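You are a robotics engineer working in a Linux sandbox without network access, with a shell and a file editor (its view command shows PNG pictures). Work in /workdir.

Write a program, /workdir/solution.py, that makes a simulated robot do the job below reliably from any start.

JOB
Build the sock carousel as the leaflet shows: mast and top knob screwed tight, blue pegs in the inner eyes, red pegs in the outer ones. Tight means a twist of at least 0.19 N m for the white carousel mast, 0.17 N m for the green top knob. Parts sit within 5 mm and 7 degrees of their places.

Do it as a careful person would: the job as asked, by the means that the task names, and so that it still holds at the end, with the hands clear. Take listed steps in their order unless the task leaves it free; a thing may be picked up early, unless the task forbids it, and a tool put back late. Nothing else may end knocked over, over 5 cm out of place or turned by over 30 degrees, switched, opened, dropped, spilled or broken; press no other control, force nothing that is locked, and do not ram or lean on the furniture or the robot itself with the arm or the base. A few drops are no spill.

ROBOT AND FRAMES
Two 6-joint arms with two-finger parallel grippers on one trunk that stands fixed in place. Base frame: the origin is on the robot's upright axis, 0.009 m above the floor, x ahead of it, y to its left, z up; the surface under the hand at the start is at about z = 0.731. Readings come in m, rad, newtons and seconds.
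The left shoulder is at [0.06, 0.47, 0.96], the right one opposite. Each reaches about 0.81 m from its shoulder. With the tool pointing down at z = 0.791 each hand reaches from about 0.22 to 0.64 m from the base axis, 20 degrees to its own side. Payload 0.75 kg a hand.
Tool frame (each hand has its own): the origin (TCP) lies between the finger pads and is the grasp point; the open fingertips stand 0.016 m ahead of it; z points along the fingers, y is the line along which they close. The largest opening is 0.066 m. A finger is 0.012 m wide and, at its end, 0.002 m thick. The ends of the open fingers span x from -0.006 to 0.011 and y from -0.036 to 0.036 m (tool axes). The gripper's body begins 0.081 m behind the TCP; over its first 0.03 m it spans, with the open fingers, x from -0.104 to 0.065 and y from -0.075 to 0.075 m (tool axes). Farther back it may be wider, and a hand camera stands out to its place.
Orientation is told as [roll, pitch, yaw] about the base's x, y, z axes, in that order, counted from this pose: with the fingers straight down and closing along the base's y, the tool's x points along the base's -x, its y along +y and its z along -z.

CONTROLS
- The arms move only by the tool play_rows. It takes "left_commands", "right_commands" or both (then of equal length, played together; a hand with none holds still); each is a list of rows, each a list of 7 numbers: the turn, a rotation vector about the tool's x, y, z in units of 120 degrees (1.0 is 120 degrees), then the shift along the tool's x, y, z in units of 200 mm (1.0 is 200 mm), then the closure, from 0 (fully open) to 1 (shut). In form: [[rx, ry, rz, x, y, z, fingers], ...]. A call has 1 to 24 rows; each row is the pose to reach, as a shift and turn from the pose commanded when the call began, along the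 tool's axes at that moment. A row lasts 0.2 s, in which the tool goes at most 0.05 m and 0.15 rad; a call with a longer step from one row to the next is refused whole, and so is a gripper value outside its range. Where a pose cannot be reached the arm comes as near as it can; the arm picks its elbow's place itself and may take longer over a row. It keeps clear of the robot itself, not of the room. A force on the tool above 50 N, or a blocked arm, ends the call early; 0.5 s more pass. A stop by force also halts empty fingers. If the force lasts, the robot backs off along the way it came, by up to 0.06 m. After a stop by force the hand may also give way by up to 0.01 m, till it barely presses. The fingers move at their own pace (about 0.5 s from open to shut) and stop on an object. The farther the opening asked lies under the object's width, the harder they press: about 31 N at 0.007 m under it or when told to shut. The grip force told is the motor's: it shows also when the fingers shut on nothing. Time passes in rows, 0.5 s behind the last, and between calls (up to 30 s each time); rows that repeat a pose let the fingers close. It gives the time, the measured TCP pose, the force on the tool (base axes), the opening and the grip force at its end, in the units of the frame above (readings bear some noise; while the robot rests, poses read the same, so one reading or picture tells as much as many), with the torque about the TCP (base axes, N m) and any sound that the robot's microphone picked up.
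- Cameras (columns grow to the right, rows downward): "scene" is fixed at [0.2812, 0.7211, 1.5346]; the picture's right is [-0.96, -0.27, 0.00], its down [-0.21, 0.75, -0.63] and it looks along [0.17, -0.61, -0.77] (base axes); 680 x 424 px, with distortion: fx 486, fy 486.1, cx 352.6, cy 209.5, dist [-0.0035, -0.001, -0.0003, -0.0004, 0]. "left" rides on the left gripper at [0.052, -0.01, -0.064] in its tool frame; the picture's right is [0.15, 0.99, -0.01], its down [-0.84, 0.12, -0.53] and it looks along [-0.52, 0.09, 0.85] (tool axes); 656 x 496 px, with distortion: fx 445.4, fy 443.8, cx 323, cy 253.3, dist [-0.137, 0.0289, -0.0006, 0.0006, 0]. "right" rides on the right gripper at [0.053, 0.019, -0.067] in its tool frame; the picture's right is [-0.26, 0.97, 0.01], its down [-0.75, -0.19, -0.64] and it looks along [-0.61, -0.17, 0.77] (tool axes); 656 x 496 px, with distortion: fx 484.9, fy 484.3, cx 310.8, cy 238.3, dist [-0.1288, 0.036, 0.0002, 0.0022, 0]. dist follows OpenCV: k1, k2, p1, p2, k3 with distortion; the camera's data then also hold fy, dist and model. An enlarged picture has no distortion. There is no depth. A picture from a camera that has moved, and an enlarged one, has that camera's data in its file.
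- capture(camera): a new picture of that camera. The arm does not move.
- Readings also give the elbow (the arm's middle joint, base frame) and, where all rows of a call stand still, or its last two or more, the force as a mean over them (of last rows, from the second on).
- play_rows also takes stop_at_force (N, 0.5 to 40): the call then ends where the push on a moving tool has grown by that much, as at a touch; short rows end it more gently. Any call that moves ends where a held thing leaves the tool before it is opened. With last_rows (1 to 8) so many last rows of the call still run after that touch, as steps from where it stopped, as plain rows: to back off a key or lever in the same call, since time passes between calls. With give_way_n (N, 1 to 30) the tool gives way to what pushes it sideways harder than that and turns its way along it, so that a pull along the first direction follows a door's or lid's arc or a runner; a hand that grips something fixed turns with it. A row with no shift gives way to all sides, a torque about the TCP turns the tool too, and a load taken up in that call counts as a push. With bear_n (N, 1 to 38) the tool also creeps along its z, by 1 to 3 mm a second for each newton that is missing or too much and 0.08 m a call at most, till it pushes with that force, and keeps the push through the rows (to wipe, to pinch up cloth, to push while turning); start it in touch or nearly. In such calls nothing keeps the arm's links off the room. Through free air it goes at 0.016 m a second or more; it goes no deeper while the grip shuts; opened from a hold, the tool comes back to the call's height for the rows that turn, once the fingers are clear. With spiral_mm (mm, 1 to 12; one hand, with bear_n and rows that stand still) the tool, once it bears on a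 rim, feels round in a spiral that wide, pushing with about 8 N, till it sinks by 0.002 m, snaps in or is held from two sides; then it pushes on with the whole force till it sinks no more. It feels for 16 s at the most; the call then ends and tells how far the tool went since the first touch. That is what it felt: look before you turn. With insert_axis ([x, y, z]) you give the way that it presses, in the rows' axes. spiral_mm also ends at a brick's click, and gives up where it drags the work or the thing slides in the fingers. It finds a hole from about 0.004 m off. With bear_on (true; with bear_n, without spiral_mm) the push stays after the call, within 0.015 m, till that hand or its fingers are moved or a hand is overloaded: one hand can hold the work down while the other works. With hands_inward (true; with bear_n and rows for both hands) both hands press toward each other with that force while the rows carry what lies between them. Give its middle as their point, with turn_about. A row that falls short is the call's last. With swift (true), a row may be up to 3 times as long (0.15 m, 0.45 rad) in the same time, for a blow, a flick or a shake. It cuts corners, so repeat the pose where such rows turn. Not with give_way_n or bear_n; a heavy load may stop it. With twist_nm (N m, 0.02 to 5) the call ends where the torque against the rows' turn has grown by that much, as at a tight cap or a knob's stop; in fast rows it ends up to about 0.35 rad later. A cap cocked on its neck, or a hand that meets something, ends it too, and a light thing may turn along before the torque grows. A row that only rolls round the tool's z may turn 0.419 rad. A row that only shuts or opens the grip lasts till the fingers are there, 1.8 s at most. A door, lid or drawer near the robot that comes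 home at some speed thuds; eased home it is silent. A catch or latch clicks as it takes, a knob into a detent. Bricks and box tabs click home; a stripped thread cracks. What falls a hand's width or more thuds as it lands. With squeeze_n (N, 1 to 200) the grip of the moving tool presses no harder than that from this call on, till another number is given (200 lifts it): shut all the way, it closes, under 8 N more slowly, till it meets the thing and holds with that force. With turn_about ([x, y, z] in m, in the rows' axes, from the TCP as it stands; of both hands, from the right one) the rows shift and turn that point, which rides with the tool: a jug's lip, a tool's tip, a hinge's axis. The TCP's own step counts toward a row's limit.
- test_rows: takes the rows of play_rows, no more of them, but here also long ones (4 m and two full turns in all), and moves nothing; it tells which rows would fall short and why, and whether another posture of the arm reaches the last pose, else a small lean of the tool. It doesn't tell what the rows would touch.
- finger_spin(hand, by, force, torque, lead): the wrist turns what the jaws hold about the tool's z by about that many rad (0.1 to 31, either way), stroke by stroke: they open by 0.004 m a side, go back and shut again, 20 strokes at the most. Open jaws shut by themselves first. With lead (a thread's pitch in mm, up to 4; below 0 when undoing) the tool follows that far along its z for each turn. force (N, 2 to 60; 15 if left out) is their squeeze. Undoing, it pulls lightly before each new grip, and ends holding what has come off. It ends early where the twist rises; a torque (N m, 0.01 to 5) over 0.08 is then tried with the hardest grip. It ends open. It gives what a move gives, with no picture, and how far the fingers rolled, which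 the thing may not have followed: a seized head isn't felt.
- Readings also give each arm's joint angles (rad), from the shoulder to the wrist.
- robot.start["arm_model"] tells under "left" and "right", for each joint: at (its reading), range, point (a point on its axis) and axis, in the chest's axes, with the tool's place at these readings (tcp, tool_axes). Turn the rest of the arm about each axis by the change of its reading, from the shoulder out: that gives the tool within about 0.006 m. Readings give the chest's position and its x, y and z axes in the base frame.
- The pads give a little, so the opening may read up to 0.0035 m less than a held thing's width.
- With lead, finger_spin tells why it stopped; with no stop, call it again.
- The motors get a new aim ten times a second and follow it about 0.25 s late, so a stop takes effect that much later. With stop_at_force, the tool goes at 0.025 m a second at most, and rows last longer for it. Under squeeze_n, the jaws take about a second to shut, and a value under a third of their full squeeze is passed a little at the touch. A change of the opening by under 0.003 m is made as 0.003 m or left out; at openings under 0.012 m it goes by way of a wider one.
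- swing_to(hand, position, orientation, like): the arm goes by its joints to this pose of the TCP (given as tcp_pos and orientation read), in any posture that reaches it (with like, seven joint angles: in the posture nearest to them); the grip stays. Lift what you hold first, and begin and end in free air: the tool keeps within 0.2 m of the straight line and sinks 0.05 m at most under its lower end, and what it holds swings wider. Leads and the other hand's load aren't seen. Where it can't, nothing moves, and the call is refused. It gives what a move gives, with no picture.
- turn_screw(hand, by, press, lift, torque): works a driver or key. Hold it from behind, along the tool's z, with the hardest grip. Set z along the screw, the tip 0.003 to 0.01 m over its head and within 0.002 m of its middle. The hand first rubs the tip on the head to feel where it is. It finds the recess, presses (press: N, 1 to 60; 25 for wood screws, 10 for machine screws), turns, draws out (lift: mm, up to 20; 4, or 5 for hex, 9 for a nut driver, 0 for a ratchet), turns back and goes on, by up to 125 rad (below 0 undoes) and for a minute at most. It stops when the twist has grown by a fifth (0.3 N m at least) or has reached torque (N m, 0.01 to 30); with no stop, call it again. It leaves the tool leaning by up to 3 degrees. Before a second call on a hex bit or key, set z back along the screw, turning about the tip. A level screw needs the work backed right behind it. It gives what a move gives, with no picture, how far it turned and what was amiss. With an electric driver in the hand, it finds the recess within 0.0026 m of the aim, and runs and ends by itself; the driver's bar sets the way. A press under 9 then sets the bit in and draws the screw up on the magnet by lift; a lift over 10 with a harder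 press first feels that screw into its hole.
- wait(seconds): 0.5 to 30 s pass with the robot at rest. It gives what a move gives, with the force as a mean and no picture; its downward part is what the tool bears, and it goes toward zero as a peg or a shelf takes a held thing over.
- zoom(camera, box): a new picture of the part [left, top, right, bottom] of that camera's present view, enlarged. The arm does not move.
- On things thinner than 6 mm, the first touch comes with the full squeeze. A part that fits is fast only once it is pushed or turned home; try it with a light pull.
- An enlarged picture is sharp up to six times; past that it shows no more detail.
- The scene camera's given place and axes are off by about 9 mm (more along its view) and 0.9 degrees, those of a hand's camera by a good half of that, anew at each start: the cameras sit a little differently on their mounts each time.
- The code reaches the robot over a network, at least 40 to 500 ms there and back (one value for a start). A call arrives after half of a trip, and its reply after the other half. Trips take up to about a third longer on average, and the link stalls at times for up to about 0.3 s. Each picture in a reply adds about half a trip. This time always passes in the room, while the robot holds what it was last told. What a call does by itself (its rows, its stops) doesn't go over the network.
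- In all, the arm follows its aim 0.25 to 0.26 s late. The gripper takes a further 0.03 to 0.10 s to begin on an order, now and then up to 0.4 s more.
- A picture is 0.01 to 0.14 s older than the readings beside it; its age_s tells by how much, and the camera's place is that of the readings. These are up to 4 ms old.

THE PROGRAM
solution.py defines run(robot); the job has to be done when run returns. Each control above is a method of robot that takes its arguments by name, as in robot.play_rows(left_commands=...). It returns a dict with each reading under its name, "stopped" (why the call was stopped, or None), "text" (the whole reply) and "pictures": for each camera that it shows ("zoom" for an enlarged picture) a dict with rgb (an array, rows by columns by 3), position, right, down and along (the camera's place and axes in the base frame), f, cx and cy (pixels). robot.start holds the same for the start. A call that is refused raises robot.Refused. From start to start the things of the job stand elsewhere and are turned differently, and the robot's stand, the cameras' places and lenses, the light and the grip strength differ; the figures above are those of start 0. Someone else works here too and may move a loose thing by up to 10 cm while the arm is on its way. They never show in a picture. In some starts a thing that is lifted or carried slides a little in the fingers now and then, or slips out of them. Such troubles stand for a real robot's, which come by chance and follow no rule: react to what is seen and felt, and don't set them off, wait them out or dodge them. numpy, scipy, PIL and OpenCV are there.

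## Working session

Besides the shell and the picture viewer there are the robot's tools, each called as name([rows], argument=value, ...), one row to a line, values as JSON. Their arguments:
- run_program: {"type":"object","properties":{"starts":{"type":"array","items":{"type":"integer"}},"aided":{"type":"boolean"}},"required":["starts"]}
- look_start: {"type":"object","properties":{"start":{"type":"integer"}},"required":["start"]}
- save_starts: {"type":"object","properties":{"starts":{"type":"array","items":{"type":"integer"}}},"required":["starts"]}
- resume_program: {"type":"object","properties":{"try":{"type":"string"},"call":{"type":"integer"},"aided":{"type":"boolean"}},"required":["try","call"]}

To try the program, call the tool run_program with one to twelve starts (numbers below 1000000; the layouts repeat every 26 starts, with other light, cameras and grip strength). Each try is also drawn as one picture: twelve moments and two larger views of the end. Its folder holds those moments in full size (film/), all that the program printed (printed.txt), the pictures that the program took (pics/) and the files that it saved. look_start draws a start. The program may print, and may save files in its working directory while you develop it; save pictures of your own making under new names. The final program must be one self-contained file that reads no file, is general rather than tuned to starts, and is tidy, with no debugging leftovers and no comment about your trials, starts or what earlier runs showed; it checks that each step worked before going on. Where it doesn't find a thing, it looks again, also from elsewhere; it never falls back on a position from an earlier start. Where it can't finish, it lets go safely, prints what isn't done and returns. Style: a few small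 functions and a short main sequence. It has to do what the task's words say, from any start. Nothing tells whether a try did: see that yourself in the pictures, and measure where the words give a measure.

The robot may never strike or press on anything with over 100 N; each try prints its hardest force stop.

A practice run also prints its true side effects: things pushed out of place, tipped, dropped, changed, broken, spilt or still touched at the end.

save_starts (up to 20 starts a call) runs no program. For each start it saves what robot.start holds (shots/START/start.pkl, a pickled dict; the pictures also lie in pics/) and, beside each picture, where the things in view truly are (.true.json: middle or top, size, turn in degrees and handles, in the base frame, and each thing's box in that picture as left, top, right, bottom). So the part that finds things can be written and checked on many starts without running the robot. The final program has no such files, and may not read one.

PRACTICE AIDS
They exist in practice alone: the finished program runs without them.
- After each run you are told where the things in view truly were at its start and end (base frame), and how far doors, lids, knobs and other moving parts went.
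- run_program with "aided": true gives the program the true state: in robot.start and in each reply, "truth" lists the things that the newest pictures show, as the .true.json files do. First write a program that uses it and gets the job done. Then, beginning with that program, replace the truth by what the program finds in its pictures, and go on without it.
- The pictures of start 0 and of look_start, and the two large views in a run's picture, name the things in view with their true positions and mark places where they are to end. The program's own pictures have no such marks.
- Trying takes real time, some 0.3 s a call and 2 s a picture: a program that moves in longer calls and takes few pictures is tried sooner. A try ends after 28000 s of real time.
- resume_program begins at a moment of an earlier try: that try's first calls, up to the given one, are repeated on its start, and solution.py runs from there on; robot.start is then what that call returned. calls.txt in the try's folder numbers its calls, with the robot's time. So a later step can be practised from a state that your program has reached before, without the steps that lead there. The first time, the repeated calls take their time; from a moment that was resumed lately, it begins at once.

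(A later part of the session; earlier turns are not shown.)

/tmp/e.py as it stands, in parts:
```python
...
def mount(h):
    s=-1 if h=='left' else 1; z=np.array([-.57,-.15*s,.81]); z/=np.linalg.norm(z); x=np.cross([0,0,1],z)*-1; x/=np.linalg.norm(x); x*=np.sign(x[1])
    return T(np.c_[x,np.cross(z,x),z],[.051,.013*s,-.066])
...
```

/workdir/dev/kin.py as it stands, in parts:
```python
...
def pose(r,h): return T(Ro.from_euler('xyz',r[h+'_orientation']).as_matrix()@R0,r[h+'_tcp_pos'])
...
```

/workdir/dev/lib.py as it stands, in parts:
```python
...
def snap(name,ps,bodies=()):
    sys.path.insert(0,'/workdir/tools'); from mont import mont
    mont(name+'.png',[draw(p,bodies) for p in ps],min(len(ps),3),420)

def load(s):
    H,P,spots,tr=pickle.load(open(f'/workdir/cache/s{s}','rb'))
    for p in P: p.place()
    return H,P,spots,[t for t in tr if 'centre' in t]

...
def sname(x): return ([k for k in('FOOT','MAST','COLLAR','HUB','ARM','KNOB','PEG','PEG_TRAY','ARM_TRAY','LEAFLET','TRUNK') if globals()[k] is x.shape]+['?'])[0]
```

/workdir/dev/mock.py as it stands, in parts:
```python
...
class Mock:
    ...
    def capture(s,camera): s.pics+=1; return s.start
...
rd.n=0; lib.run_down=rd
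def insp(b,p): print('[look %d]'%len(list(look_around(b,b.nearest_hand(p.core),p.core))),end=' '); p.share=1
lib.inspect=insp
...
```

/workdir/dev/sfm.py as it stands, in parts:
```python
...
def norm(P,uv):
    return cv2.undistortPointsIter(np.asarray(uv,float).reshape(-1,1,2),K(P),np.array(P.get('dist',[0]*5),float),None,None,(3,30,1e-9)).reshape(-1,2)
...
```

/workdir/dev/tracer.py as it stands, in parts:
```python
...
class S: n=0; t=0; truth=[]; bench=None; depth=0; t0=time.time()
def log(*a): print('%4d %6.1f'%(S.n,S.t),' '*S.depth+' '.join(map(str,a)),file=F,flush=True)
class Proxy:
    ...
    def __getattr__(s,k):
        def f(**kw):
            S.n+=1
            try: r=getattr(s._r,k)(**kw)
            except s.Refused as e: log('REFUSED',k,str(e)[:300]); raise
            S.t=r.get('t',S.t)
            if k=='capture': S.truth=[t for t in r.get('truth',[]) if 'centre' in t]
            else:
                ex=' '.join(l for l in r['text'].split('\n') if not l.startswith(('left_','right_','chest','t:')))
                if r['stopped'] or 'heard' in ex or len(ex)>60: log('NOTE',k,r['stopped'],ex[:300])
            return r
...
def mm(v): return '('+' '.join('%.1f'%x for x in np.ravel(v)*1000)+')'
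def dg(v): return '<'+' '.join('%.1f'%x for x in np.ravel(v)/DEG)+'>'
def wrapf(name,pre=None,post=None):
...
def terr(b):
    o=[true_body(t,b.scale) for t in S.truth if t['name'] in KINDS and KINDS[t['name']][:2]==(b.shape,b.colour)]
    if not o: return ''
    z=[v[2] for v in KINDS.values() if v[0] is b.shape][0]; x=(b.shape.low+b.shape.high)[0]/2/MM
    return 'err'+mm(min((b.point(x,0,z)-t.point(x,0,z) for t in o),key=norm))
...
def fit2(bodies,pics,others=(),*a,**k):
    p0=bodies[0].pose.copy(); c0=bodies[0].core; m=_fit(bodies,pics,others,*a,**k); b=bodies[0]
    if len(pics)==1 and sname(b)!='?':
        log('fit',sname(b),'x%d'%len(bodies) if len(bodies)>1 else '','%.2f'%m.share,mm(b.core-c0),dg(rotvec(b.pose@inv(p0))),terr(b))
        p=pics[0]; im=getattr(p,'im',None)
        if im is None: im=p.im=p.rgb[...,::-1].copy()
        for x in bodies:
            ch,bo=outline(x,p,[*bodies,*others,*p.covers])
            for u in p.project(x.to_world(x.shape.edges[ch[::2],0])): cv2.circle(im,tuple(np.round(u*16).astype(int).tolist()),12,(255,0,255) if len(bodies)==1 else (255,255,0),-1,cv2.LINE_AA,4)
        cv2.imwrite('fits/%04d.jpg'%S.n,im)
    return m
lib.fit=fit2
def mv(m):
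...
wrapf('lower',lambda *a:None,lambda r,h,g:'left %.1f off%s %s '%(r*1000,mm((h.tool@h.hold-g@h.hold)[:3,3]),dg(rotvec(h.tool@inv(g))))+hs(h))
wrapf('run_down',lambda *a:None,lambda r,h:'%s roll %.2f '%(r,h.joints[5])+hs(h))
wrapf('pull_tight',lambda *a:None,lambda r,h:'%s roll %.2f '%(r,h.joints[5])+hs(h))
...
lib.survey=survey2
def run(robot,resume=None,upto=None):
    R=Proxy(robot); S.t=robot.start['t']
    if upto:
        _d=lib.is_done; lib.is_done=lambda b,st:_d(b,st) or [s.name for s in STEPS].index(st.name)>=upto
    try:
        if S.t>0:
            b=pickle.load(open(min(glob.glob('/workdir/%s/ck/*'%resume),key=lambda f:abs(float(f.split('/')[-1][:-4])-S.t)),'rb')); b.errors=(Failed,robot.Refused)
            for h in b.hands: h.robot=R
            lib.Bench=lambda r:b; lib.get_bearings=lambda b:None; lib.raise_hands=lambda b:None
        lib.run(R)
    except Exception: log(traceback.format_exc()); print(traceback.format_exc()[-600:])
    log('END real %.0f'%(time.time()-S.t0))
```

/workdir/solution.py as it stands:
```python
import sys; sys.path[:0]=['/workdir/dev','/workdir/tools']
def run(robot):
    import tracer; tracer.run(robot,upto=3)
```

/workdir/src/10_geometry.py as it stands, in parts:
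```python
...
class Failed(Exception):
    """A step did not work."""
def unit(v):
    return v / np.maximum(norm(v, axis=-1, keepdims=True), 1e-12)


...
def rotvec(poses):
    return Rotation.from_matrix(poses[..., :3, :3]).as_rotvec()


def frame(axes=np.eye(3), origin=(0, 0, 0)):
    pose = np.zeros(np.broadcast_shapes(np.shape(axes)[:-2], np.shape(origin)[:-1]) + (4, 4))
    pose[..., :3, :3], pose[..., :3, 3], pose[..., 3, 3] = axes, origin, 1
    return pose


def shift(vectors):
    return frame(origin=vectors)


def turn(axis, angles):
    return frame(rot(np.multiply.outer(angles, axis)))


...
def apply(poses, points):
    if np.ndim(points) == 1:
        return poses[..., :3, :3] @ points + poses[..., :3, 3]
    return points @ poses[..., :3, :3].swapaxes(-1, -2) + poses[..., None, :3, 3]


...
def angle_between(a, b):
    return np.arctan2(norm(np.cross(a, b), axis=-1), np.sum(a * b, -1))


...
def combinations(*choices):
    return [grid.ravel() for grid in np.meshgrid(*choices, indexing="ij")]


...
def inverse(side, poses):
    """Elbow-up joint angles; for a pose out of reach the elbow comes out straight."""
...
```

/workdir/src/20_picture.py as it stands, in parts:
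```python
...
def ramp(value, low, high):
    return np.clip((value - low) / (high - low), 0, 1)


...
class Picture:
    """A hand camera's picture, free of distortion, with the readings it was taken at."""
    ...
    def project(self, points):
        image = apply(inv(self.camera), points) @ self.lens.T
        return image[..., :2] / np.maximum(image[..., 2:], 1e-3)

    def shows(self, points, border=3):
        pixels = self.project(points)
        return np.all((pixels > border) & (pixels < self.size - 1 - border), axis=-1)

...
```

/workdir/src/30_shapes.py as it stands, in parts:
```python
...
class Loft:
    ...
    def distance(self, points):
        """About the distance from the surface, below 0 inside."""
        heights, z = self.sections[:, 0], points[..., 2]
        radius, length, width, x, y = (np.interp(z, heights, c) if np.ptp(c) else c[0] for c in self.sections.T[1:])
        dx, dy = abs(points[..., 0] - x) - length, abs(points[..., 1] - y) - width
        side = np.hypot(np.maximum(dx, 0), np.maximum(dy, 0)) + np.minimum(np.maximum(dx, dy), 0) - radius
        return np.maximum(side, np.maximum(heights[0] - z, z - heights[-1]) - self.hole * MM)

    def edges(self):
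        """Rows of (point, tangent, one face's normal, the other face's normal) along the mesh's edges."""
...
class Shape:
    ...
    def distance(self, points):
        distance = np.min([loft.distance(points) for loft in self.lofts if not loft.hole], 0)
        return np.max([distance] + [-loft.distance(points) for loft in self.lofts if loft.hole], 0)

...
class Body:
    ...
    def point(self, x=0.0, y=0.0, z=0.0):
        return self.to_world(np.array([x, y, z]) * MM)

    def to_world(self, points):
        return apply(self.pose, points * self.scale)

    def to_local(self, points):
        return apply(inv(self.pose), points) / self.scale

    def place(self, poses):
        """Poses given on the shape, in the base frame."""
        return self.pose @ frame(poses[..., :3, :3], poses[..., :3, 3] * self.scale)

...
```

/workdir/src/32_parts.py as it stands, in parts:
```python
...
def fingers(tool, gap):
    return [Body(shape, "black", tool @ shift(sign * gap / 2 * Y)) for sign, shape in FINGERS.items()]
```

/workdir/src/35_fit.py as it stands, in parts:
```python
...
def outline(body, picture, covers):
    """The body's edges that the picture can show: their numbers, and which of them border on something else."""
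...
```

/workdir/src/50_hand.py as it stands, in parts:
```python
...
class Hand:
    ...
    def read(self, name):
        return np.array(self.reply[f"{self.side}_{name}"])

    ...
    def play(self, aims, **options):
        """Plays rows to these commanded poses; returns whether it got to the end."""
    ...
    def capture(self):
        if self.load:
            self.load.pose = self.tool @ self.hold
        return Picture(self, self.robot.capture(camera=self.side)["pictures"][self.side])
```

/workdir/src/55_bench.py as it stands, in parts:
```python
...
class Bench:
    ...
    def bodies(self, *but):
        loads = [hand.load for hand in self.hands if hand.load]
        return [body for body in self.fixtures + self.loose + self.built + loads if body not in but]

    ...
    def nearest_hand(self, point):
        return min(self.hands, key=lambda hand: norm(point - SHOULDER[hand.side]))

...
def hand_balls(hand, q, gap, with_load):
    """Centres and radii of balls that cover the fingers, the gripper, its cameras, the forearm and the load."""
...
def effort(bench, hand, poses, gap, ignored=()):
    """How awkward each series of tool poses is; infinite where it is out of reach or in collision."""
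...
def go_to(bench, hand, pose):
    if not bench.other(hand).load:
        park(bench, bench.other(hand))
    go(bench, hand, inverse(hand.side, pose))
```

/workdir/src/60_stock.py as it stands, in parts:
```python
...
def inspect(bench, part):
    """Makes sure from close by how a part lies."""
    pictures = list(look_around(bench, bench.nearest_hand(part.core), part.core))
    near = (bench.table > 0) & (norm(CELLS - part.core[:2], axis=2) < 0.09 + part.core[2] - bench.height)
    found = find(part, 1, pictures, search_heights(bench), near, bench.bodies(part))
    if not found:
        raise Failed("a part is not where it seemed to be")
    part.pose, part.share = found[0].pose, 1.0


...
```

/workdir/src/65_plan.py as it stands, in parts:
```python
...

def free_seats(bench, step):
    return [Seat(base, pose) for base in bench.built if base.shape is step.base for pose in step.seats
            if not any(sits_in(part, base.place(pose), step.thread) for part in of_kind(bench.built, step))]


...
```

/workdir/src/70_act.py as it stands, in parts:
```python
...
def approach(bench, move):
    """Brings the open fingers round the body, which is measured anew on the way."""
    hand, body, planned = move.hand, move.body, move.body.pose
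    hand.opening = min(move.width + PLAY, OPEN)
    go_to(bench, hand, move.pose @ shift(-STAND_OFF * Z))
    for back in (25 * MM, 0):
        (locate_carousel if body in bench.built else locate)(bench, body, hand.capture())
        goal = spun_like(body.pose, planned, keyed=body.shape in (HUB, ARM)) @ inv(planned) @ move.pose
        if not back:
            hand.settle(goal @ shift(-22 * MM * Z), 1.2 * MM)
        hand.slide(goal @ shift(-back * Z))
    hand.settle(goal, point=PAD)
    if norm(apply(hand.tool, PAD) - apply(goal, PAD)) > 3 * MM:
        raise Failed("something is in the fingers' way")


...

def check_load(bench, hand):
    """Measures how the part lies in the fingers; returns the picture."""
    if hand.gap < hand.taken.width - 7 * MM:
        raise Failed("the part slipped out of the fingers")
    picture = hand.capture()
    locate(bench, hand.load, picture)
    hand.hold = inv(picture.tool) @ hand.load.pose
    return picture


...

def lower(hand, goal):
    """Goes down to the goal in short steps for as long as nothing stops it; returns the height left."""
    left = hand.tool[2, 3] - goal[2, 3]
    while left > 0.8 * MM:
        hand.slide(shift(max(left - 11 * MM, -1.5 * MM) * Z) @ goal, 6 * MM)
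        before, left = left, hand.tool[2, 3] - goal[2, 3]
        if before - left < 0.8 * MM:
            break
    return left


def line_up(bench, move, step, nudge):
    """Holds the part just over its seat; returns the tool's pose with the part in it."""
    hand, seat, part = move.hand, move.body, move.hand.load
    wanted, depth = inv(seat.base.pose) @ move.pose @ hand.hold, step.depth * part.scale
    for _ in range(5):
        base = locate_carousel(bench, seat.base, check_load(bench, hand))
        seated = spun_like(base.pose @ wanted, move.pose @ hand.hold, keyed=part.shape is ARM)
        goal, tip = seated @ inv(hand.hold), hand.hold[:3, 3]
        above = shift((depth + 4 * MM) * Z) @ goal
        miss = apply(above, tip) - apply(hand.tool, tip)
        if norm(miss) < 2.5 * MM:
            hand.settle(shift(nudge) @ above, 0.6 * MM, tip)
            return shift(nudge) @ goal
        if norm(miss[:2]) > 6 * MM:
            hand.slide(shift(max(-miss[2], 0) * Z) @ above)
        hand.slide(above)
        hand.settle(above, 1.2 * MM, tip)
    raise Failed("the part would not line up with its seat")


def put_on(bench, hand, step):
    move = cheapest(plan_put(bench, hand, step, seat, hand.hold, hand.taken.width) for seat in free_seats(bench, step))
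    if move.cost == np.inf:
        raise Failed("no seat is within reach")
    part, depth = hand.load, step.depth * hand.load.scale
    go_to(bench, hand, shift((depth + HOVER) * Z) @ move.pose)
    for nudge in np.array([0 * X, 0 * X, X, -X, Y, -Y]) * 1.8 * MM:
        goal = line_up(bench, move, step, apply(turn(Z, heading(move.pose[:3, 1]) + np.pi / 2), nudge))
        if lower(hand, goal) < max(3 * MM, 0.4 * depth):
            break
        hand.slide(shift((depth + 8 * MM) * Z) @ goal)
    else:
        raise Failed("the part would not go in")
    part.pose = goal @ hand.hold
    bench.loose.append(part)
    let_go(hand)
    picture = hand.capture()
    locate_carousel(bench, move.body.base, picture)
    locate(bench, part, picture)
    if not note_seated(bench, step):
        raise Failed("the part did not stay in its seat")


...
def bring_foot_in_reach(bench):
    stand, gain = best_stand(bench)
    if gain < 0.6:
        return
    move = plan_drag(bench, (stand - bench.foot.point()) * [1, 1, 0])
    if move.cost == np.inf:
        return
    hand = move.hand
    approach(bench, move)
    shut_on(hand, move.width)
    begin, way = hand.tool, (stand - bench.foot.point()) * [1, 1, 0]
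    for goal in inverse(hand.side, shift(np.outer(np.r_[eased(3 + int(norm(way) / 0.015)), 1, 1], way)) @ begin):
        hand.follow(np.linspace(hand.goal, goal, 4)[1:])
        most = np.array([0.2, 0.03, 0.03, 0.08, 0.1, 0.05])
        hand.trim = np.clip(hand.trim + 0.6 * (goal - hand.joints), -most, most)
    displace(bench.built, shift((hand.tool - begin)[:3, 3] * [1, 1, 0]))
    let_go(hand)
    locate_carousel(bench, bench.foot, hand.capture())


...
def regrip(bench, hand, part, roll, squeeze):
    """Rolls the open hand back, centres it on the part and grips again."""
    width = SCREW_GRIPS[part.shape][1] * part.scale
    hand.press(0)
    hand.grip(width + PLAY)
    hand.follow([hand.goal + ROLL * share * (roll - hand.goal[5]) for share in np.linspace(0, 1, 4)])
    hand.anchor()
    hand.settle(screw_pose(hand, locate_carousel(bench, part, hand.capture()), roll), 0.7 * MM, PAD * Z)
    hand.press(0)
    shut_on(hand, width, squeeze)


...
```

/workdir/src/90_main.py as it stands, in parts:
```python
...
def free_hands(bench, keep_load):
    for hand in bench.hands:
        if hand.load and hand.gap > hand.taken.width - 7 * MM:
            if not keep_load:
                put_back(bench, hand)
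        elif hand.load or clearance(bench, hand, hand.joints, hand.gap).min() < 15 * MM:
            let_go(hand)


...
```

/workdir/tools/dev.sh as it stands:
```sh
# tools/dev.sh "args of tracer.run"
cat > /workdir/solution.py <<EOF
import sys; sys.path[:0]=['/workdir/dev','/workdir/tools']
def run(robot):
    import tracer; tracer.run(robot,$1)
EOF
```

View /workdir/view/a.png

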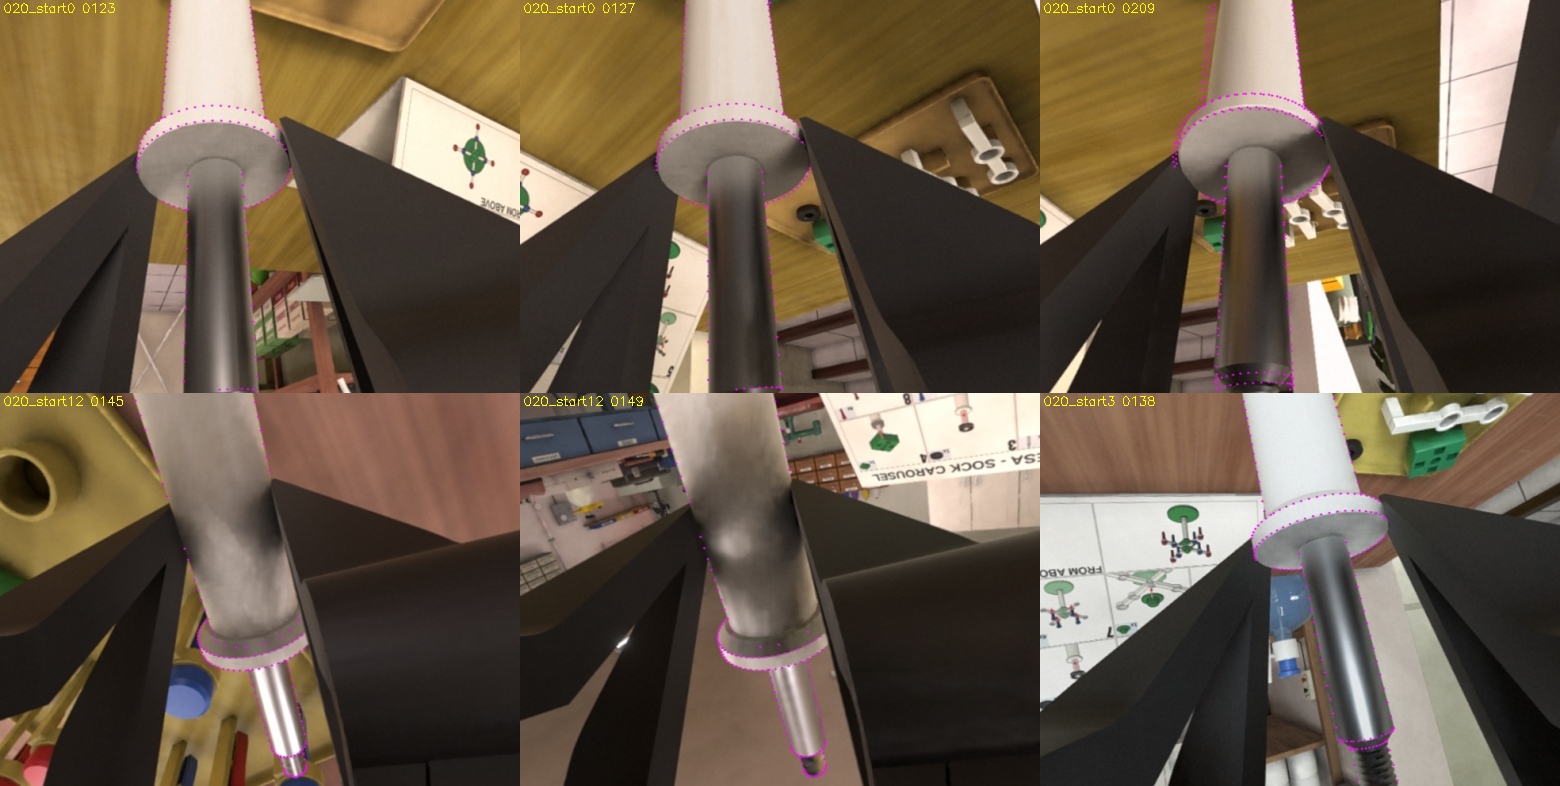

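```bash
cd /workdir
python - <<'EOF'
import re
def sub(f,a,b):
    s=open(f).read(); assert s.count(a)==1,(f,a,s.count(a)); open(f,'w').write(s.replace(a,b))
open('tools/ed.py','w').write('''import re
def sub(f,a,b):
    f='/workdir/'+f if '/' in f else [g for g in __import__('glob').glob('/workdir/src/*.py') if f in g][0]
    s=open(f).read(); assert s.count(a)==1,(f,a,s.count(a)); open(f,'w').write(s.replace(a,b))
def fn(name,text):
    "replace the top-level def of that name in src"
    for f in sorted(__import__('glob').glob('/workdir/src/*.py')):
        s=open(f).read(); m=re.search(r'^def %s\\(.*?(?=^\\S|\\Z)'%name,s,re.S|re.M)
        if m:
            open(f,'w').write(s[:m.start()]+(text.strip('\\n')+'\\n\\n\\n' if text.strip() else '')+s[m.end():]); return
    raise KeyError(name)
''')
EOF
python - <<'EOF'
import sys; sys.path.insert(0,'/workdir/tools')
from ed import *
fn('clearance','''
def room_at(bench, hand, points, ignored=(), planning=False):
    """How far the points are from everything but this hand and its load. Plans leave out an idle other hand."""
    room = np.minimum(points[..., 2] - bench.height + MM, 0.07)
    for body in bench.bodies(hand.load, *ignored):
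        local = body.to_local(points.reshape(-1, 3)).reshape(points.shape)
        near = np.maximum(body.shape.low - local, local - body.shape.high).max(-1) < room
        room[near] = np.minimum(room[near], body.shape.distance(local[near]) * body.scale)
    other = bench.other(hand)
    if other.load or not planning:
        centres, radii = hand_balls(other, other.joints, other.gap, with_load=False)
        room = np.minimum(room, (cdist(points.reshape(-1, 3), centres) - radii).min(1).reshape(room.shape))
    return room


def clearance(bench, hand, q, gap, ignored=(), planning=False):
    centres, radii = hand_balls(hand, q, gap, with_load=not planning)
    return room_at(bench, hand, centres, ignored, planning) - radii
''')
fn('look_around','''
def look_around(bench, hand, point, count, slant=35 * DEG):
    """Close pictures of a point from so many sides, at about that angle from above."""
    yaw, tilt, roll = np.array(combinations(range(0, 360, 20), range(5, 90, 20), range(0, 360, 45))) * DEG
    ahead = apply(hand.mount, np.array([0, -0.04, 0.22]))
    poses = shift(point) @ turn(Z, yaw) @ turn(Y, tilt) @ frame(DOWN) @ turn(Z, roll) @ shift(-ahead)
    sights, chosen = unit(apply(poses, hand.mount[:3, 3]) - point), []
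    costs = effort(bench, hand, shift(np.r_[np.eye(3), -np.eye(3)] * 15 * MM) @ poses[:, None], OPEN)
    costs += 5 * ramp(abs(angle_between(sights, Z) - slant), 10 * DEG, 45 * DEG)
    on_the_way = point + np.linspace(0.03 * sights, 0.2 * sights, 18)
    costs += 5 * ramp(room_at(bench, hand, on_the_way, planning=True).min(0), 8 * MM, 0)
    while len(chosen) < count and costs.min() < np.inf:
        chosen.append(costs.argmin())
        costs += 5 * ramp(angle_between(sights, sights[chosen[-1]]), 1.3 * slant, 0)
    hand.opening, pictures = OPEN, []
    while chosen:
        chosen.sort(key=lambda k: norm(inverse(hand.side, poses[k]) - hand.goal))
        go_to(bench, hand, poses[chosen.pop(0)])
        pictures.append(hand.capture())
    return pictures


def views_of(bench, hand, point):
    """The hand's picture and, if that does not show the point, two more by a hand that is free to move."""
    picture = hand.capture()
    if picture.shows(point, border=25):
        return [picture]
    return [picture, *look_around(bench, bench.other(hand) if hand.load else hand, point, 2, 55 * DEG)]
''')
sub('60_','list(look_around(bench, bench.nearest_hand(part.core), part.core))','look_around(bench, bench.nearest_hand(part.core), part.core, 5)')
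fn('locate','''
def locate(bench, part, pictures):
    """Measures a loose or held part anew."""
    others = bench.bodies() + pictures[0].covers
    for reach in (4 * MM, 10 * MM, 4 * MM):
        if fit([part], pictures, others, reach, (0.05, 0.05, 0.1, 0.005, 0.005, 0.002, 0)).share > 0.45:
            return
    raise Failed("a part is not where it was")
''')
fn('locate_carousel','''
def locate_carousel(bench, part, pictures):
    """Measures the carousel anew; returns that part of it as it sits within its play."""
    others = bench.bodies(part) + pictures[0].covers
    for reach in (6 * MM, 15 * MM, 6 * MM):
        fit(bench.built, pictures, others, reach, CAROUSEL_SLACK)
        seen = part.at(part.pose)
        if fit([seen], pictures, others, 2 * MM, (0.003, 0.003, 0.03, 0.002, 0.002, 0.001, 0)).share > 0.45:
            return seen
    raise Failed("the carousel is not where it was")
''')
s=open('src/70_act.py').read()
s=s.replace('body, hand.capture())','body, [hand.capture()])').replace('bench.foot, hand.capture())','bench.foot, [hand.capture()])').replace('part, hand.capture())','part, [hand.capture()])')
open('src/70_act.py','w').write(s)
fn('check_load','''
def check_load(bench, hand, point=None):
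    """Measures how the part lies in the fingers; returns pictures that also show the point."""
    if hand.gap < hand.taken.width - 7 * MM:
        raise Failed("the part slipped out of the fingers")
    pictures = [hand.capture()] if point is None else views_of(bench, hand, point)
    locate(bench, hand.load, pictures[:1])
    locate(bench, hand.load, pictures)
    hand.hold = inv(hand.tool) @ hand.load.pose
    return pictures
''')
sub('70_','base = locate_carousel(bench, seat.base, check_load(bench, hand))','base = locate_carousel(bench, seat.base, check_load(bench, hand, mouth(seat, step)))')
sub('70_','''    picture = hand.capture()
    locate_carousel(bench, move.body.base, picture)
    locate(bench, part, picture)
''','''    pictures = views_of(bench, hand, mouth(move.body, step))
    locate_carousel(bench, move.body.base, pictures)
    locate(bench, part, pictures)
''')
sub('65_','def free_seats(','''def mouth(seat, step):
    """Where the part enters the seat."""
    return seat.base.place(seat.pose @ shift((step.thread + step.depth) * Z))[:3, 3]


def free_seats(''')
sub('dev/tracer.py',"('left_','right_','chest','t:')","('left','right','chest','t:','stops so far')")
sub('dev/tracer.py',"or len(ex)>60","or ex.strip()")
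s=open('dev/tracer.py').read()
a=s.index("    if len(pics)==1 and"); b=s.index("    return m\nlib.fit")
s=s[:a]+'''    if len(pics)<=3 and sname(b)!='?' and S.n>70:
        log('fit',sname(b)+('x%d'%len(bodies) if len(bodies)>1 else '')+('/%dp'%len(pics) if len(pics)>1 else ''),'%.2f'%m.share,mm(b.core-c0),dg(rotvec(b.pose@inv(p0))),terr(b))
        for i,p in enumerate(pics):
            if not hasattr(p,'marks'): p.marks={}; p.fn='fits/%04d_%d.jpg'%(S.n,i)
            p.marks[b.shape,len(bodies)>1]=np.vstack([p.project(x.to_world(x.shape.edges[outline(x,p,[*bodies,*others,*p.covers])[0][::2],0])) for x in bodies])
            im=p.rgb[...,::-1].copy()
            for (_,many),us in p.marks.items():
                for u in us: cv2.circle(im,tuple(np.round(u*16).astype(int).tolist()),12,(255,255,0) if many else (255,0,255),-1,cv2.LINE_AA,4)
            cv2.imwrite(p.fn,im)
'''+s[b:]
s=s.replace("def run(robot,resume=None,upto=None):\n","class Stop(Exception): pass\ndef run(robot,resume=None,upto=None,stop=99):\n    _f=lib.free_hands; S.fails=0\n    def fh(*a,**k):\n        S.fails+=1\n        if S.fails>=stop: raise Stop\n        return _f(*a,**k)\n    lib.free_hands=fh\n")
s=s.replace("    except Exception: log(","    except Stop: pass\n    except Exception: log(")
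open('dev/tracer.py','w').write(s)
EOF
cat dev/mock.py
```

```text
"kinematic mock: python dev/mock.py STARTS"
import sys; sys.path[:0]=['/workdir/dev']
import warnings; warnings.simplefilter("ignore")
import lib; from lib import *
class Mock:
    class Refused(Exception): pass
    def __init__(s,n):
        s.start=pickle.load(open(f'/workdir/shots/{n}/start.pkl','rb')); s.r={k:v for k,v in s.start.items() if k!='pictures'}; s.r['stopped']=None; s.t=0; s.calls=0; s.pics=0
    def play_rows(s,**k):
        side='left' if 'left_commands' in k else 'right'; rows=k[side+'_commands']; row=np.array(rows[-1]); s.r=dict(s.r)
        T=frame(Rotation.from_euler('xyz',s.r[side+'_orientation']).as_matrix()@DOWN,s.r[side+'_tcp_pos'])@frame(rot(row[:3]*120*DEG),row[3:6]*.2)
        s.r[side+'_tcp_pos']=T[:3,3]; s.r[side+'_orientation']=Rotation.from_matrix(T[:3,:3]@DOWN).as_euler('xyz')
        if row[6]<1: s.r[side+'_finger_gap']=OPEN*(1-row[6])
        s.t+=.2*len(rows)+.8; s.calls+=1; return s.r
    def swing_to(s,**k): s.t+=1; s.calls+=1; return s.r
    def capture(s,camera): s.pics+=1; return s.start
Hand.command=lambda s,q,step:forward(s.side,q-s.offsets)
def shut(h,w,squeeze=0): h.grip(0); h.robot.r[h.side+'_finger_gap']=w
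lib.shut_on=shut; lib.locate=lambda *a:None; lib.locate_carousel=lambda b,p,pic:p.at(p.pose); lib.pull_tight=lambda h:True; lib.take_stock=lambda b:None
_rd=lib.run_down
def rd(h):
    _rd(h); rd.n+=1; return rd.n%7!=0
rd.n=0; lib.run_down=rd
def insp(b,p): print('[look %d]'%len(list(look_around(b,b.nearest_hand(p.core),p.core))),end=' '); p.share=1
lib.inspect=insp
def radii(b): return '(%.0f %.0f)'%tuple(1000*norm((b.foot.point()-SHOULDER[s])[:2]) for s in SHOULDER)
def bearings(b):
    known,trays,T=pickle.load(open(f'/workdir/cache/k{N}','rb')); survey(b); b.fixtures+=known[:3]; b.built=[known[3]]; b.loose=known[4:]; b.table=T; b.height=known[3].point()[2]; print(N,radii(b),end=' '); MESS(b)
def MESS(b): pass
lib.get_bearings=bearings
_pw=lib.plan_with_spin
def pw(b,st):
    a,m=_pw(b,st)
    if st.shape is MAST: print(radii(b),end=' ')
    if m.cost<np.inf: g=inv(m.pose)@m.body.pose; print('%s%s:%s%.0f/%.1f'%('SPIN%.0f '%(a/DEG) if a else '',st.name.split()[1][0] if st.shape is not PEG else st.name[0],m.hand.side[0].upper(),np.arctan2(-g[0,2],-g[2,2])/DEG,m.cost),end=' ',flush=True)
    return a,m
lib.plan_with_spin=pw
def main(n):
    global N; N=n
    R=Mock(N); t0=time.time(); run(R); print('| sim %.0f calls %d pics %d cpu %.0f'%(R.t,R.calls,R.pics,time.time()-t0))
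if __name__=='__main__':
    for n in sys.argv[1:]: main(n)
```

```bash
cd /workdir && python - <<'EOF'
import sys; sys.path.insert(0,'/workdir/tools')
from ed import *
fn('views_of','''
def views_of(bench, hand, point):
    """The hand's picture and, if that does not show the point, two more by a hand that is free to move."""
    picture = hand.capture()
    if picture.shows(point, border=25):
        return [picture]
    more = look_around(bench, bench.other(hand) if hand.load else hand, point, 2, 55 * DEG)
    return [hand.capture() if hand.load else picture, *more]
''')
fn('check_load','''
def check_load(bench, hand, pictures):
    """Measures how the part lies in the fingers."""
    if hand.gap < hand.taken.width - 7 * MM:
        raise Failed("the part slipped out of the fingers")
    for count in sorted({1, len(pictures)}):
        locate(bench, hand.load, pictures[:count])
    hand.hold = inv(hand.tool) @ hand.load.pose


def measure_seat(bench, move, step):
    """Measures the held part and the seat in the same pictures; returns the seat as seen."""
    hand, seat = move.hand, move.body
    pictures = views_of(bench, hand, mouth(seat, step))
    check_load(bench, hand, pictures)
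    return seat._replace(base=locate_carousel(bench, seat.base, pictures))


def has_entered(bench, move, step):
    x, y, z = move.hand.load.to_local(mouth(measure_seat(bench, move, step), step))
    return np.hypot(x, y) < 3 * MM and step.depth - z < max(3.5 * MM, 0.4 * step.depth)
''')
sub('70_','''    check_load(bench, hand)
''','''    check_load(bench, hand, [hand.capture()])
''')
sub('70_','base = locate_carousel(bench, seat.base, check_load(bench, hand, mouth(seat, step)))','base = measure_seat(bench, move, step).base')
sub('70_','''        if lower(hand, goal) < max(3 * MM, 0.4 * depth):
''','''        lower(hand, goal)
        if has_entered(bench, move, step):
''')
sub('50_','''        if self.load:
            self.load.pose = self.tool @ self.hold
        return Picture(self, self.robot.capture(camera=self.side)["pictures"][self.side])''','''        self.reply = self.robot.capture(camera=self.side)
        if self.load:
            self.load.pose = self.tool @ self.hold
        return Picture(self, self.reply["pictures"][self.side])''')
sub('dev/tracer.py',"wrapf('run_down'","wrapf('has_entered',lambda *a:None,lambda r,*a:str(r))\nwrapf('run_down'")
sub('dev/mock.py',"return s.start\n","return dict(s.r,pictures=s.start['pictures'])\n")
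EOF
OMP_NUM_THREADS=1 python dev/mock.py 0 & OMP_NUM_THREADS=1 python dev/mock.py 12; wait; sh tools/dev.sh "stop=1"
```

```text
12 (727 605) 0 (559 693) (493 577) m:R10/0.2 c:L10/0.5 h:L10/0.3 a:L10/0.5 a:L10/0.7 a:L10/0.7 a:L10/1.4 k:R18/0.5 b:R10/0.4 b:R10/0.6 b:R31/1.1 b:R37/1.3 r:R10/0.5 r:L31/1.0 r:R37/1.2 r:R37/2.7 | sim 1465 calls 679 pics 220 cpu 29Traceback (most recent call last):
  File "/workdir/dev/mock.py", line 42, in <module>
    for n in sys.argv[1:]: main(n)
                           ~~~~^^^
  File "/workdir/dev/mock.py", line 40, in main
    R=Mock(N); t0=time.time(); run(R); print('| sim %.0f calls %d pics %d cpu %.0f'%(R.t,R.calls,R.pics,time.time()-t0))
                               ~~~^^^
  File "/workdir/src/90_main.py", line 66, in run
    persist(bench, advance, step)
    ~~~~~~~^^^^^^^^^^^^^^^^^^^^^^
  File "/workdir/src/90_main.py", line 47, in persist
    return action(bench, *arguments)
  File "/workdir/src/90_main.py", line 28, in advance
    put_on(bench, next((hand for hand in bench.hands if hand.load), None) or fetch(bench, step), step)
                                                                             ~~~~~^^^^^^^^^^^^^
  File "/workdir/src/90_main.py", line 13, in fetch
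    inspect(bench, part)
    ~~~~~~~^^^^^^^^^^^^^
  File "/workdir/dev/mock.py", line 24, in insp
    def insp(b,p): print('[look %d]'%len(list(look_around(b,b.nearest_hand(p.core),p.core))),end=' '); p.share=1
                                              ~~~~~~~~~~~^^^^^^^^^^^^^^^^^^^^^^^^^^^^^^^^^
TypeError: look_around() missing 1 required positional argument: 'count'
```

```bash
cd /workdir && sed -i 's/p.core),p.core))),end/p.core),p.core,5))),end/' dev/mock.py
```

```text
(no output)
```

run_program(starts=[0,1,2,3,12], aided=true)

```text
start 0: the program ran to its end; ended at 16 s after 7 calls; force stops 0; side effects: none; picture: runs/021_start0/film.png
truly, at the start (base frame, m): weighted carousel foot middle [0.466, 0.095, 0.754], turned -11.0 degrees; black thrust collar middle [0.512, 0.357, 0.74], turned 172.0 degrees; green square hub middle [0.508, 0.42, 0.749], turned 170.0 degrees; white carousel arm middle [0.302, 0.372, 0.752], turned 88.0 degrees; blue swivel peg middle [0.325, -0.081, 0.774], turned -94.0 degrees; red swivel peg middle [0.413, -0.087, 0.774], turned 24.0 degrees; white carousel arm middle [0.358, 0.401, 0.749], turned 97.0 degrees; blue swivel peg middle [0.396, -0.25, 0.77], turned -146.0 degrees; red swivel peg middle [0.41, -0.134, 0.774], turned -94.0 degrees; white carousel arm middle [0.4, 0.39, 0.752], turned -92.0 degrees; blue swivel peg middle [0.381, -0.188, 0.77], turned -131.0 degrees; red swivel peg middle [0.322, -0.128, 0.774], turned 64.0 degrees; white carousel arm middle [0.448, 0.403, 0.752], turned -79.0 degrees; blue swivel peg middle [0.315, -0.222, 0.774], turned -94.0 degrees; red swivel peg middle [0.318, -0.175, 0.774], turned 162.0 degrees; white carousel mast middle [0.484,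 -0.247, 0.83], turned 114.0 degrees
truly, at the end (base frame, m): weighted carousel foot middle [0.466, 0.095, 0.754], turned -11.0 degrees; black thrust collar middle [0.512, 0.357, 0.74], turned 172.0 degrees; green square hub middle [0.508, 0.42, 0.749], turned 170.0 degrees; white carousel arm middle [0.302, 0.372, 0.752], turned 88.0 degrees; blue swivel peg middle [0.325, -0.081, 0.774], turned -94.0 degrees; red swivel peg middle [0.413, -0.087, 0.774], turned 24.0 degrees; white carousel arm middle [0.358, 0.401, 0.749], turned 97.0 degrees; blue swivel peg middle [0.396, -0.25, 0.77], turned -146.0 degrees; red swivel peg middle [0.41, -0.134, 0.774], turned -94.0 degrees; white carousel arm middle [0.4, 0.39, 0.752], turned -92.0 degrees; blue swivel peg middle [0.381, -0.188, 0.77], turned -131.0 degrees; red swivel peg middle [0.322, -0.128, 0.774], turned 64.0 degrees; white carousel arm middle [0.448, 0.403, 0.752], turned -79.0 degrees; blue swivel peg middle [0.315, -0.222, 0.774], turned -94.0 degrees; red swivel peg middle [0.318, -0.175, 0.774], turned 162.0 degrees; white carousel mast middle [0.484, -0.247, 0.83], turned 114.0 degrees
~~~~~~~~~~~~~~~~~^^
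  File "/workdir/src/50_hand.py", line 31, in motor_joints
    return inverse(self.side, self.told_pose())
                              ~~~~~~~~~~~~~~^^
  File "/workdir/src/50_hand.py", line 28, in told_pose
    return frame(Rotation.from_euler("xyz", self.read("orientation")).as_matrix() @ DOWN, self.read("tcp_pos"))
                                            ~~~~~~~~~^^^^^^^^^^^^^^^
  File "/workdir/src/50_hand.py", line 25, in read
    return np.array(self.reply[f"{self.side}_{name}"])
                    ~~~~~~~~~~^^^^^^^^^^^^^^^^^^^^^^^
KeyError: 'left_orientation'

start 1: the program ran to its end; ended at 14 s after 7 calls; force stops 0; side effects: none; picture: runs/021_start1/film.png
truly, at the start (base frame, m): weighted carousel foot middle [0.369, -0.124, 0.762], turned 76.0 degrees; black thrust collar middle [0.557, 0.052, 0.746], turned 157.0 degrees; green square hub middle [0.585, 0.169, 0.756], turned -139.0 degrees; white carousel arm middle [0.346, 0.183, 0.76], turned -103.0 degrees; blue swivel peg middle [0.287, -0.273, 0.784], turned 68.0 degrees; red swivel peg middle [0.25, -0.424, 0.784], turned 60.0 degrees; white carousel arm middle [0.403, 0.186, 0.756], turned 75.0 degrees; blue swivel peg middle [0.357, -0.397, 0.784], turned -118.0 degrees; red swivel peg middle [0.32, -0.455, 0.78], turned -53.0 degrees; white carousel arm middle [0.452, 0.159, 0.76], turned -103.0 degrees; blue swivel peg middle [0.37, -0.347, 0.784], turned 88.0 degrees; red swivel peg middle [0.275, -0.324, 0.784], turned -166.0 degrees; white carousel arm middle [0.508, 0.157, 0.757], turned 76.0 degrees; blue swivel peg middle [0.359, -0.282, 0.78], turned -143.0 degrees; red swivel peg middle [0.263, -0.374, 0.784], turned 81.0 degrees; white carousel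 mast middle [0.465, -0.458, 0.846], turned -69.0 degrees
truly, at the end (base frame, m): weighted carousel foot middle [0.369, -0.124, 0.762], turned 76.0 degrees; black thrust collar middle [0.557, 0.052, 0.746], turned 157.0 degrees; green square hub middle [0.585, 0.169, 0.756], turned -139.0 degrees; white carousel arm middle [0.346, 0.183, 0.76], turned -103.0 degrees; white carousel arm middle [0.403, 0.186, 0.756], turned 75.0 degrees; blue swivel peg middle [0.357, -0.397, 0.784], turned -118.0 degrees; red swivel peg middle [0.32, -0.455, 0.78], turned -53.0 degrees; white carousel arm middle [0.452, 0.159, 0.76], turned -103.0 degrees; white carousel arm middle [0.508, 0.157, 0.757], turned 76.0 degrees; white carousel mast middle [0.465, -0.458, 0.846], turned -69.0 degrees; green top knob middle [0.486, -0.333, 0.754], turned -64.0 degrees; swivel peg tray middle [0.374, -0.374, 0.774], turned -104.0 degrees
~~~~~~~~~~~~~~~~~^^
  File "/workdir/src/50_hand.py", line 31, in motor_joints
    return inverse(self.side, self.told_pose())
                              ~~~~~~~~~~~~~~^^
  File "/workdir/src/50_hand.py", line 28, in told_pose
    return frame(Rotation.from_euler("xyz", self.read("orientation")).as_matrix() @ DOWN, self.read("tcp_pos"))
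                                            ~~~~~~~~~^^^^^^^^^^^^^^^
  File "/workdir/src/50_hand.py", line 25, in read
    return np.array(self.reply[f"{self.side}_{name}"])
                    ~~~~~~~~~~^^^^^^^^^^^^^^^^^^^^^^^
KeyError: 'left_orientation'

start 2: the program ran to its end; ended at 14 s after 7 calls; force stops 0; side effects: none; picture: runs/021_start2/film.png
truly, at the start (base frame, m): weighted carousel foot middle [0.595, 0.065, 0.771], turned -168.0 degrees; black thrust collar middle [0.584, 0.343, 0.756], turned 154.0 degrees; green square hub middle [0.568, 0.428, 0.766], turned 57.0 degrees; white carousel arm middle [0.373, 0.354, 0.766], turned 104.0 degrees; blue swivel peg middle [0.4, -0.128, 0.791], turned -88.0 degrees; red swivel peg middle [0.491, -0.125, 0.791], turned -88.0 degrees; white carousel arm middle [0.422, 0.345, 0.769], turned 98.0 degrees; blue swivel peg middle [0.402, -0.176, 0.791], turned -88.0 degrees; red swivel peg middle [0.492, -0.173, 0.791], turned -88.0 degrees; white carousel arm middle [0.463, 0.375, 0.769], turned -72.0 degrees; blue swivel peg middle [0.403, -0.224, 0.791], turned -88.0 degrees; red swivel peg middle [0.493, -0.221, 0.791], turned -88.0 degrees; white carousel arm middle [0.511, 0.391, 0.769], turned -72.0 degrees; blue swivel peg middle [0.404, -0.272, 0.791], turned -88.0 degrees; red swivel peg middle [0.494, -0.27, 0.791], turned -88.0 degrees; white carousel mast middle [0.575, -0.275, 0.849], turned -14.0 degrees
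truly, at the end (base frame, m): weighted carousel foot middle [0.595, 0.065, 0.771], turned -168.0 degrees; black thrust collar middle [0.584, 0.343, 0.756], turned 154.0 degrees; green square hub middle [0.568, 0.428, 0.766], turned 57.0 degrees; white carousel arm middle [0.373, 0.354, 0.766], turned 104.0 degrees; blue swivel peg middle [0.4, -0.128, 0.791], turned -88.0 degrees; red swivel peg middle [0.491, -0.125, 0.791], turned -88.0 degrees; white carousel arm middle [0.422, 0.345, 0.769], turned 98.0 degrees; blue swivel peg middle [0.402, -0.176, 0.791], turned -88.0 degrees; red swivel peg middle [0.492, -0.173, 0.791], turned -88.0 degrees; white carousel arm middle [0.463, 0.375, 0.769], turned -72.0 degrees; blue swivel peg middle [0.403, -0.224, 0.791], turned -88.0 degrees; red swivel peg middle [0.493, -0.221, 0.791], turned -88.0 degrees; white carousel arm middle [0.511, 0.391, 0.769], turned -72.0 degrees; blue swivel peg middle [0.404, -0.272, 0.791], turned -88.0 degrees; red swivel peg middle [0.494, -0.27, 0.791], turned -88.0 degrees; white carousel mast middle [0.575, -0.275, 0.849], turned -14.0 degrees
~~~~~~~~~~~~~~~~~^^
  File "/workdir/src/50_hand.py", line 31, in motor_joints
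    return inverse(self.side, self.told_pose())
                              ~~~~~~~~~~~~~~^^
  File "/workdir/src/50_hand.py", line 28, in told_pose
    return frame(Rotation.from_euler("xyz", self.read("orientation")).as_matrix() @ DOWN, self.read("tcp_pos"))
                                            ~~~~~~~~~^^^^^^^^^^^^^^^
  File "/workdir/src/50_hand.py", line 25, in read
    return np.array(self.reply[f"{self.side}_{name}"])
                    ~~~~~~~~~~^^^^^^^^^^^^^^^^^^^^^^^
KeyError: 'left_orientation'

start 3: the program ran to its end; ended at 14 s after 7 calls; force stops 0; side effects: none; picture: runs/021_start3/film.png
truly, at the start (base frame, m): weighted carousel foot middle [0.467, -0.017, 0.755], turned -155.0 degrees; black thrust collar middle [0.548, 0.278, 0.74], turned 6.0 degrees; green square hub middle [0.507, 0.38, 0.75], turned 39.0 degrees; white carousel arm middle [0.311, 0.289, 0.753], turned 87.0 degrees; blue swivel peg middle [0.504, -0.172, 0.776], turned 97.0 degrees; red swivel peg middle [0.437, -0.29, 0.776], turned 67.0 degrees; white carousel arm middle [0.361, 0.241, 0.746], turned -83.0 degrees; blue swivel peg middle [0.425, -0.242, 0.776], turned -77.0 degrees; red swivel peg middle [0.516, -0.221, 0.776], turned 151.0 degrees; white carousel arm middle [0.401, 0.314, 0.753], turned -81.0 degrees; blue swivel peg middle [0.414, -0.194, 0.776], turned 153.0 degrees; red swivel peg middle [0.527, -0.269, 0.776], turned 102.0 degrees; white carousel arm middle [0.45, 0.329, 0.75], turned 112.0 degrees; blue swivel peg middle [0.448, -0.338, 0.776], turned -59.0 degrees; red swivel peg middle [0.539, -0.317, 0.776], turned -77.0 degrees; white carousel mast middle [0.496, -0.394, 0.748], turned -70.0 degrees
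truly, at the end (base frame, m): weighted carousel foot middle [0.467, -0.017, 0.755], turned -155.0 degrees; black thrust collar middle [0.548, 0.278, 0.74], turned 6.0 degrees; green square hub middle [0.507, 0.38, 0.75], turned 39.0 degrees; white carousel arm middle [0.311, 0.289, 0.753], turned 87.0 degrees; blue swivel peg middle [0.504, -0.172, 0.776], turned 97.0 degrees; red swivel peg middle [0.437, -0.29, 0.776], turned 67.0 degrees; white carousel arm middle [0.361, 0.241, 0.746], turned -83.0 degrees; blue swivel peg middle [0.425, -0.242, 0.776], turned -77.0 degrees; red swivel peg middle [0.516, -0.221, 0.776], turned 151.0 degrees; white carousel arm middle [0.401, 0.314, 0.753], turned -81.0 degrees; blue swivel peg middle [0.414, -0.194, 0.776], turned 153.0 degrees; red swivel peg middle [0.527, -0.269, 0.776], turned 102.0 degrees; white carousel arm middle [0.45, 0.329, 0.75], turned 112.0 degrees; blue swivel peg middle [0.448, -0.338, 0.776], turned -59.0 degrees; red swivel peg middle [0.539, -0.317, 0.776], turned -77.0 degrees; white carousel mast middle [0.496, -0.394, 0.748], turned -70.0 degrees
~~~~~~~~~~~~~~~~~^^
  File "/workdir/src/50_hand.py", line 31, in motor_joints
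    return inverse(self.side, self.told_pose())
                              ~~~~~~~~~~~~~~^^
  File "/workdir/src/50_hand.py", line 28, in told_pose
    return frame(Rotation.from_euler("xyz", self.read("orientation")).as_matrix() @ DOWN, self.read("tcp_pos"))
                                            ~~~~~~~~~^^^^^^^^^^^^^^^
  File "/workdir/src/50_hand.py", line 25, in read
    return np.array(self.reply[f"{self.side}_{name}"])
                    ~~~~~~~~~~^^^^^^^^^^^^^^^^^^^^^^^
KeyError: 'left_orientation'

start 12: the program ran to its end; ended at 13 s after 7 calls; force stops 0; side effects: none; picture: runs/021_start12/film.png
truly, at the start (base frame, m): weighted carousel foot middle [0.531, -0.085, 0.77], turned -93.0 degrees; black thrust collar middle [0.586, 0.129, 0.755], turned -1.0 degrees; green square hub middle [0.507, -0.264, 0.765], turned -59.0 degrees; white carousel arm middle [0.355, 0.231, 0.768], turned -95.0 degrees; blue swivel peg middle [0.424, -0.382, 0.79], turned 135.0 degrees; red swivel peg middle [0.417, -0.238, 0.79], turned -87.0 degrees; white carousel arm middle [0.405, 0.226, 0.768], turned -95.0 degrees; blue swivel peg middle [0.33, -0.29, 0.79], turned -87.0 degrees; red swivel peg middle [0.42, -0.286, 0.79], turned -87.0 degrees; white carousel arm middle [0.458, 0.236, 0.764], turned 85.0 degrees; blue swivel peg middle [0.422, -0.334, 0.79], turned -148.0 degrees; red swivel peg middle [0.332, -0.338, 0.79], turned 113.0 degrees; white carousel arm middle [0.506, 0.202, 0.768], turned -119.0 degrees; blue swivel peg middle [0.334, -0.386, 0.79], turned -102.0 degrees; red swivel peg middle [0.328, -0.242, 0.79], turned 5.0 degrees; white carousel mast middle [0.487, -0.451, 0.763], turned -109.0 degrees
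truly, at the end (base frame, m): weighted carousel foot middle [0.531, -0.085, 0.77], turned -93.0 degrees; black thrust collar middle [0.586, 0.129, 0.755], turned -1.0 degrees; green square hub middle [0.507, -0.264, 0.765], turned -59.0 degrees; white carousel arm middle [0.355, 0.231, 0.768], turned -95.0 degrees; blue swivel peg middle [0.424, -0.382, 0.79], turned 135.0 degrees; red swivel peg middle [0.417, -0.238, 0.79], turned -87.0 degrees; white carousel arm middle [0.405, 0.226, 0.768], turned -95.0 degrees; blue swivel peg middle [0.33, -0.29, 0.79], turned -87.0 degrees; red swivel peg middle [0.42, -0.286, 0.79], turned -87.0 degrees; white carousel arm middle [0.458, 0.236, 0.764], turned 85.0 degrees; blue swivel peg middle [0.422, -0.334, 0.79], turned -148.0 degrees; red swivel peg middle [0.332, -0.338, 0.79], turned 113.0 degrees; white carousel arm middle [0.506, 0.202, 0.768], turned -119.0 degrees; blue swivel peg middle [0.334, -0.386, 0.79], turned -102.0 degrees; red swivel peg middle [0.328, -0.242, 0.79], turned 5.0 degrees; white carousel mast middle [0.487, -0.451, 0.763], turned -109.0 degrees
~~~~~~~~~~~~~~~~~^^
  File "/workdir/src/50_hand.py", line 31, in motor_joints
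    return inverse(self.side, self.told_pose())
                              ~~~~~~~~~~~~~~^^
  File "/workdir/src/50_hand.py", line 28, in told_pose
    return frame(Rotation.from_euler("xyz", self.read("orientation")).as_matrix() @ DOWN, self.read("tcp_pos"))
                                            ~~~~~~~~~^^^^^^^^^^^^^^^
  File "/workdir/src/50_hand.py", line 25, in read
    return np.array(self.reply[f"{self.side}_{name}"])
                    ~~~~~~~~~~^^^^^^^^^^^^^^^^^^^^^^^
KeyError: 'left_orientation'
```

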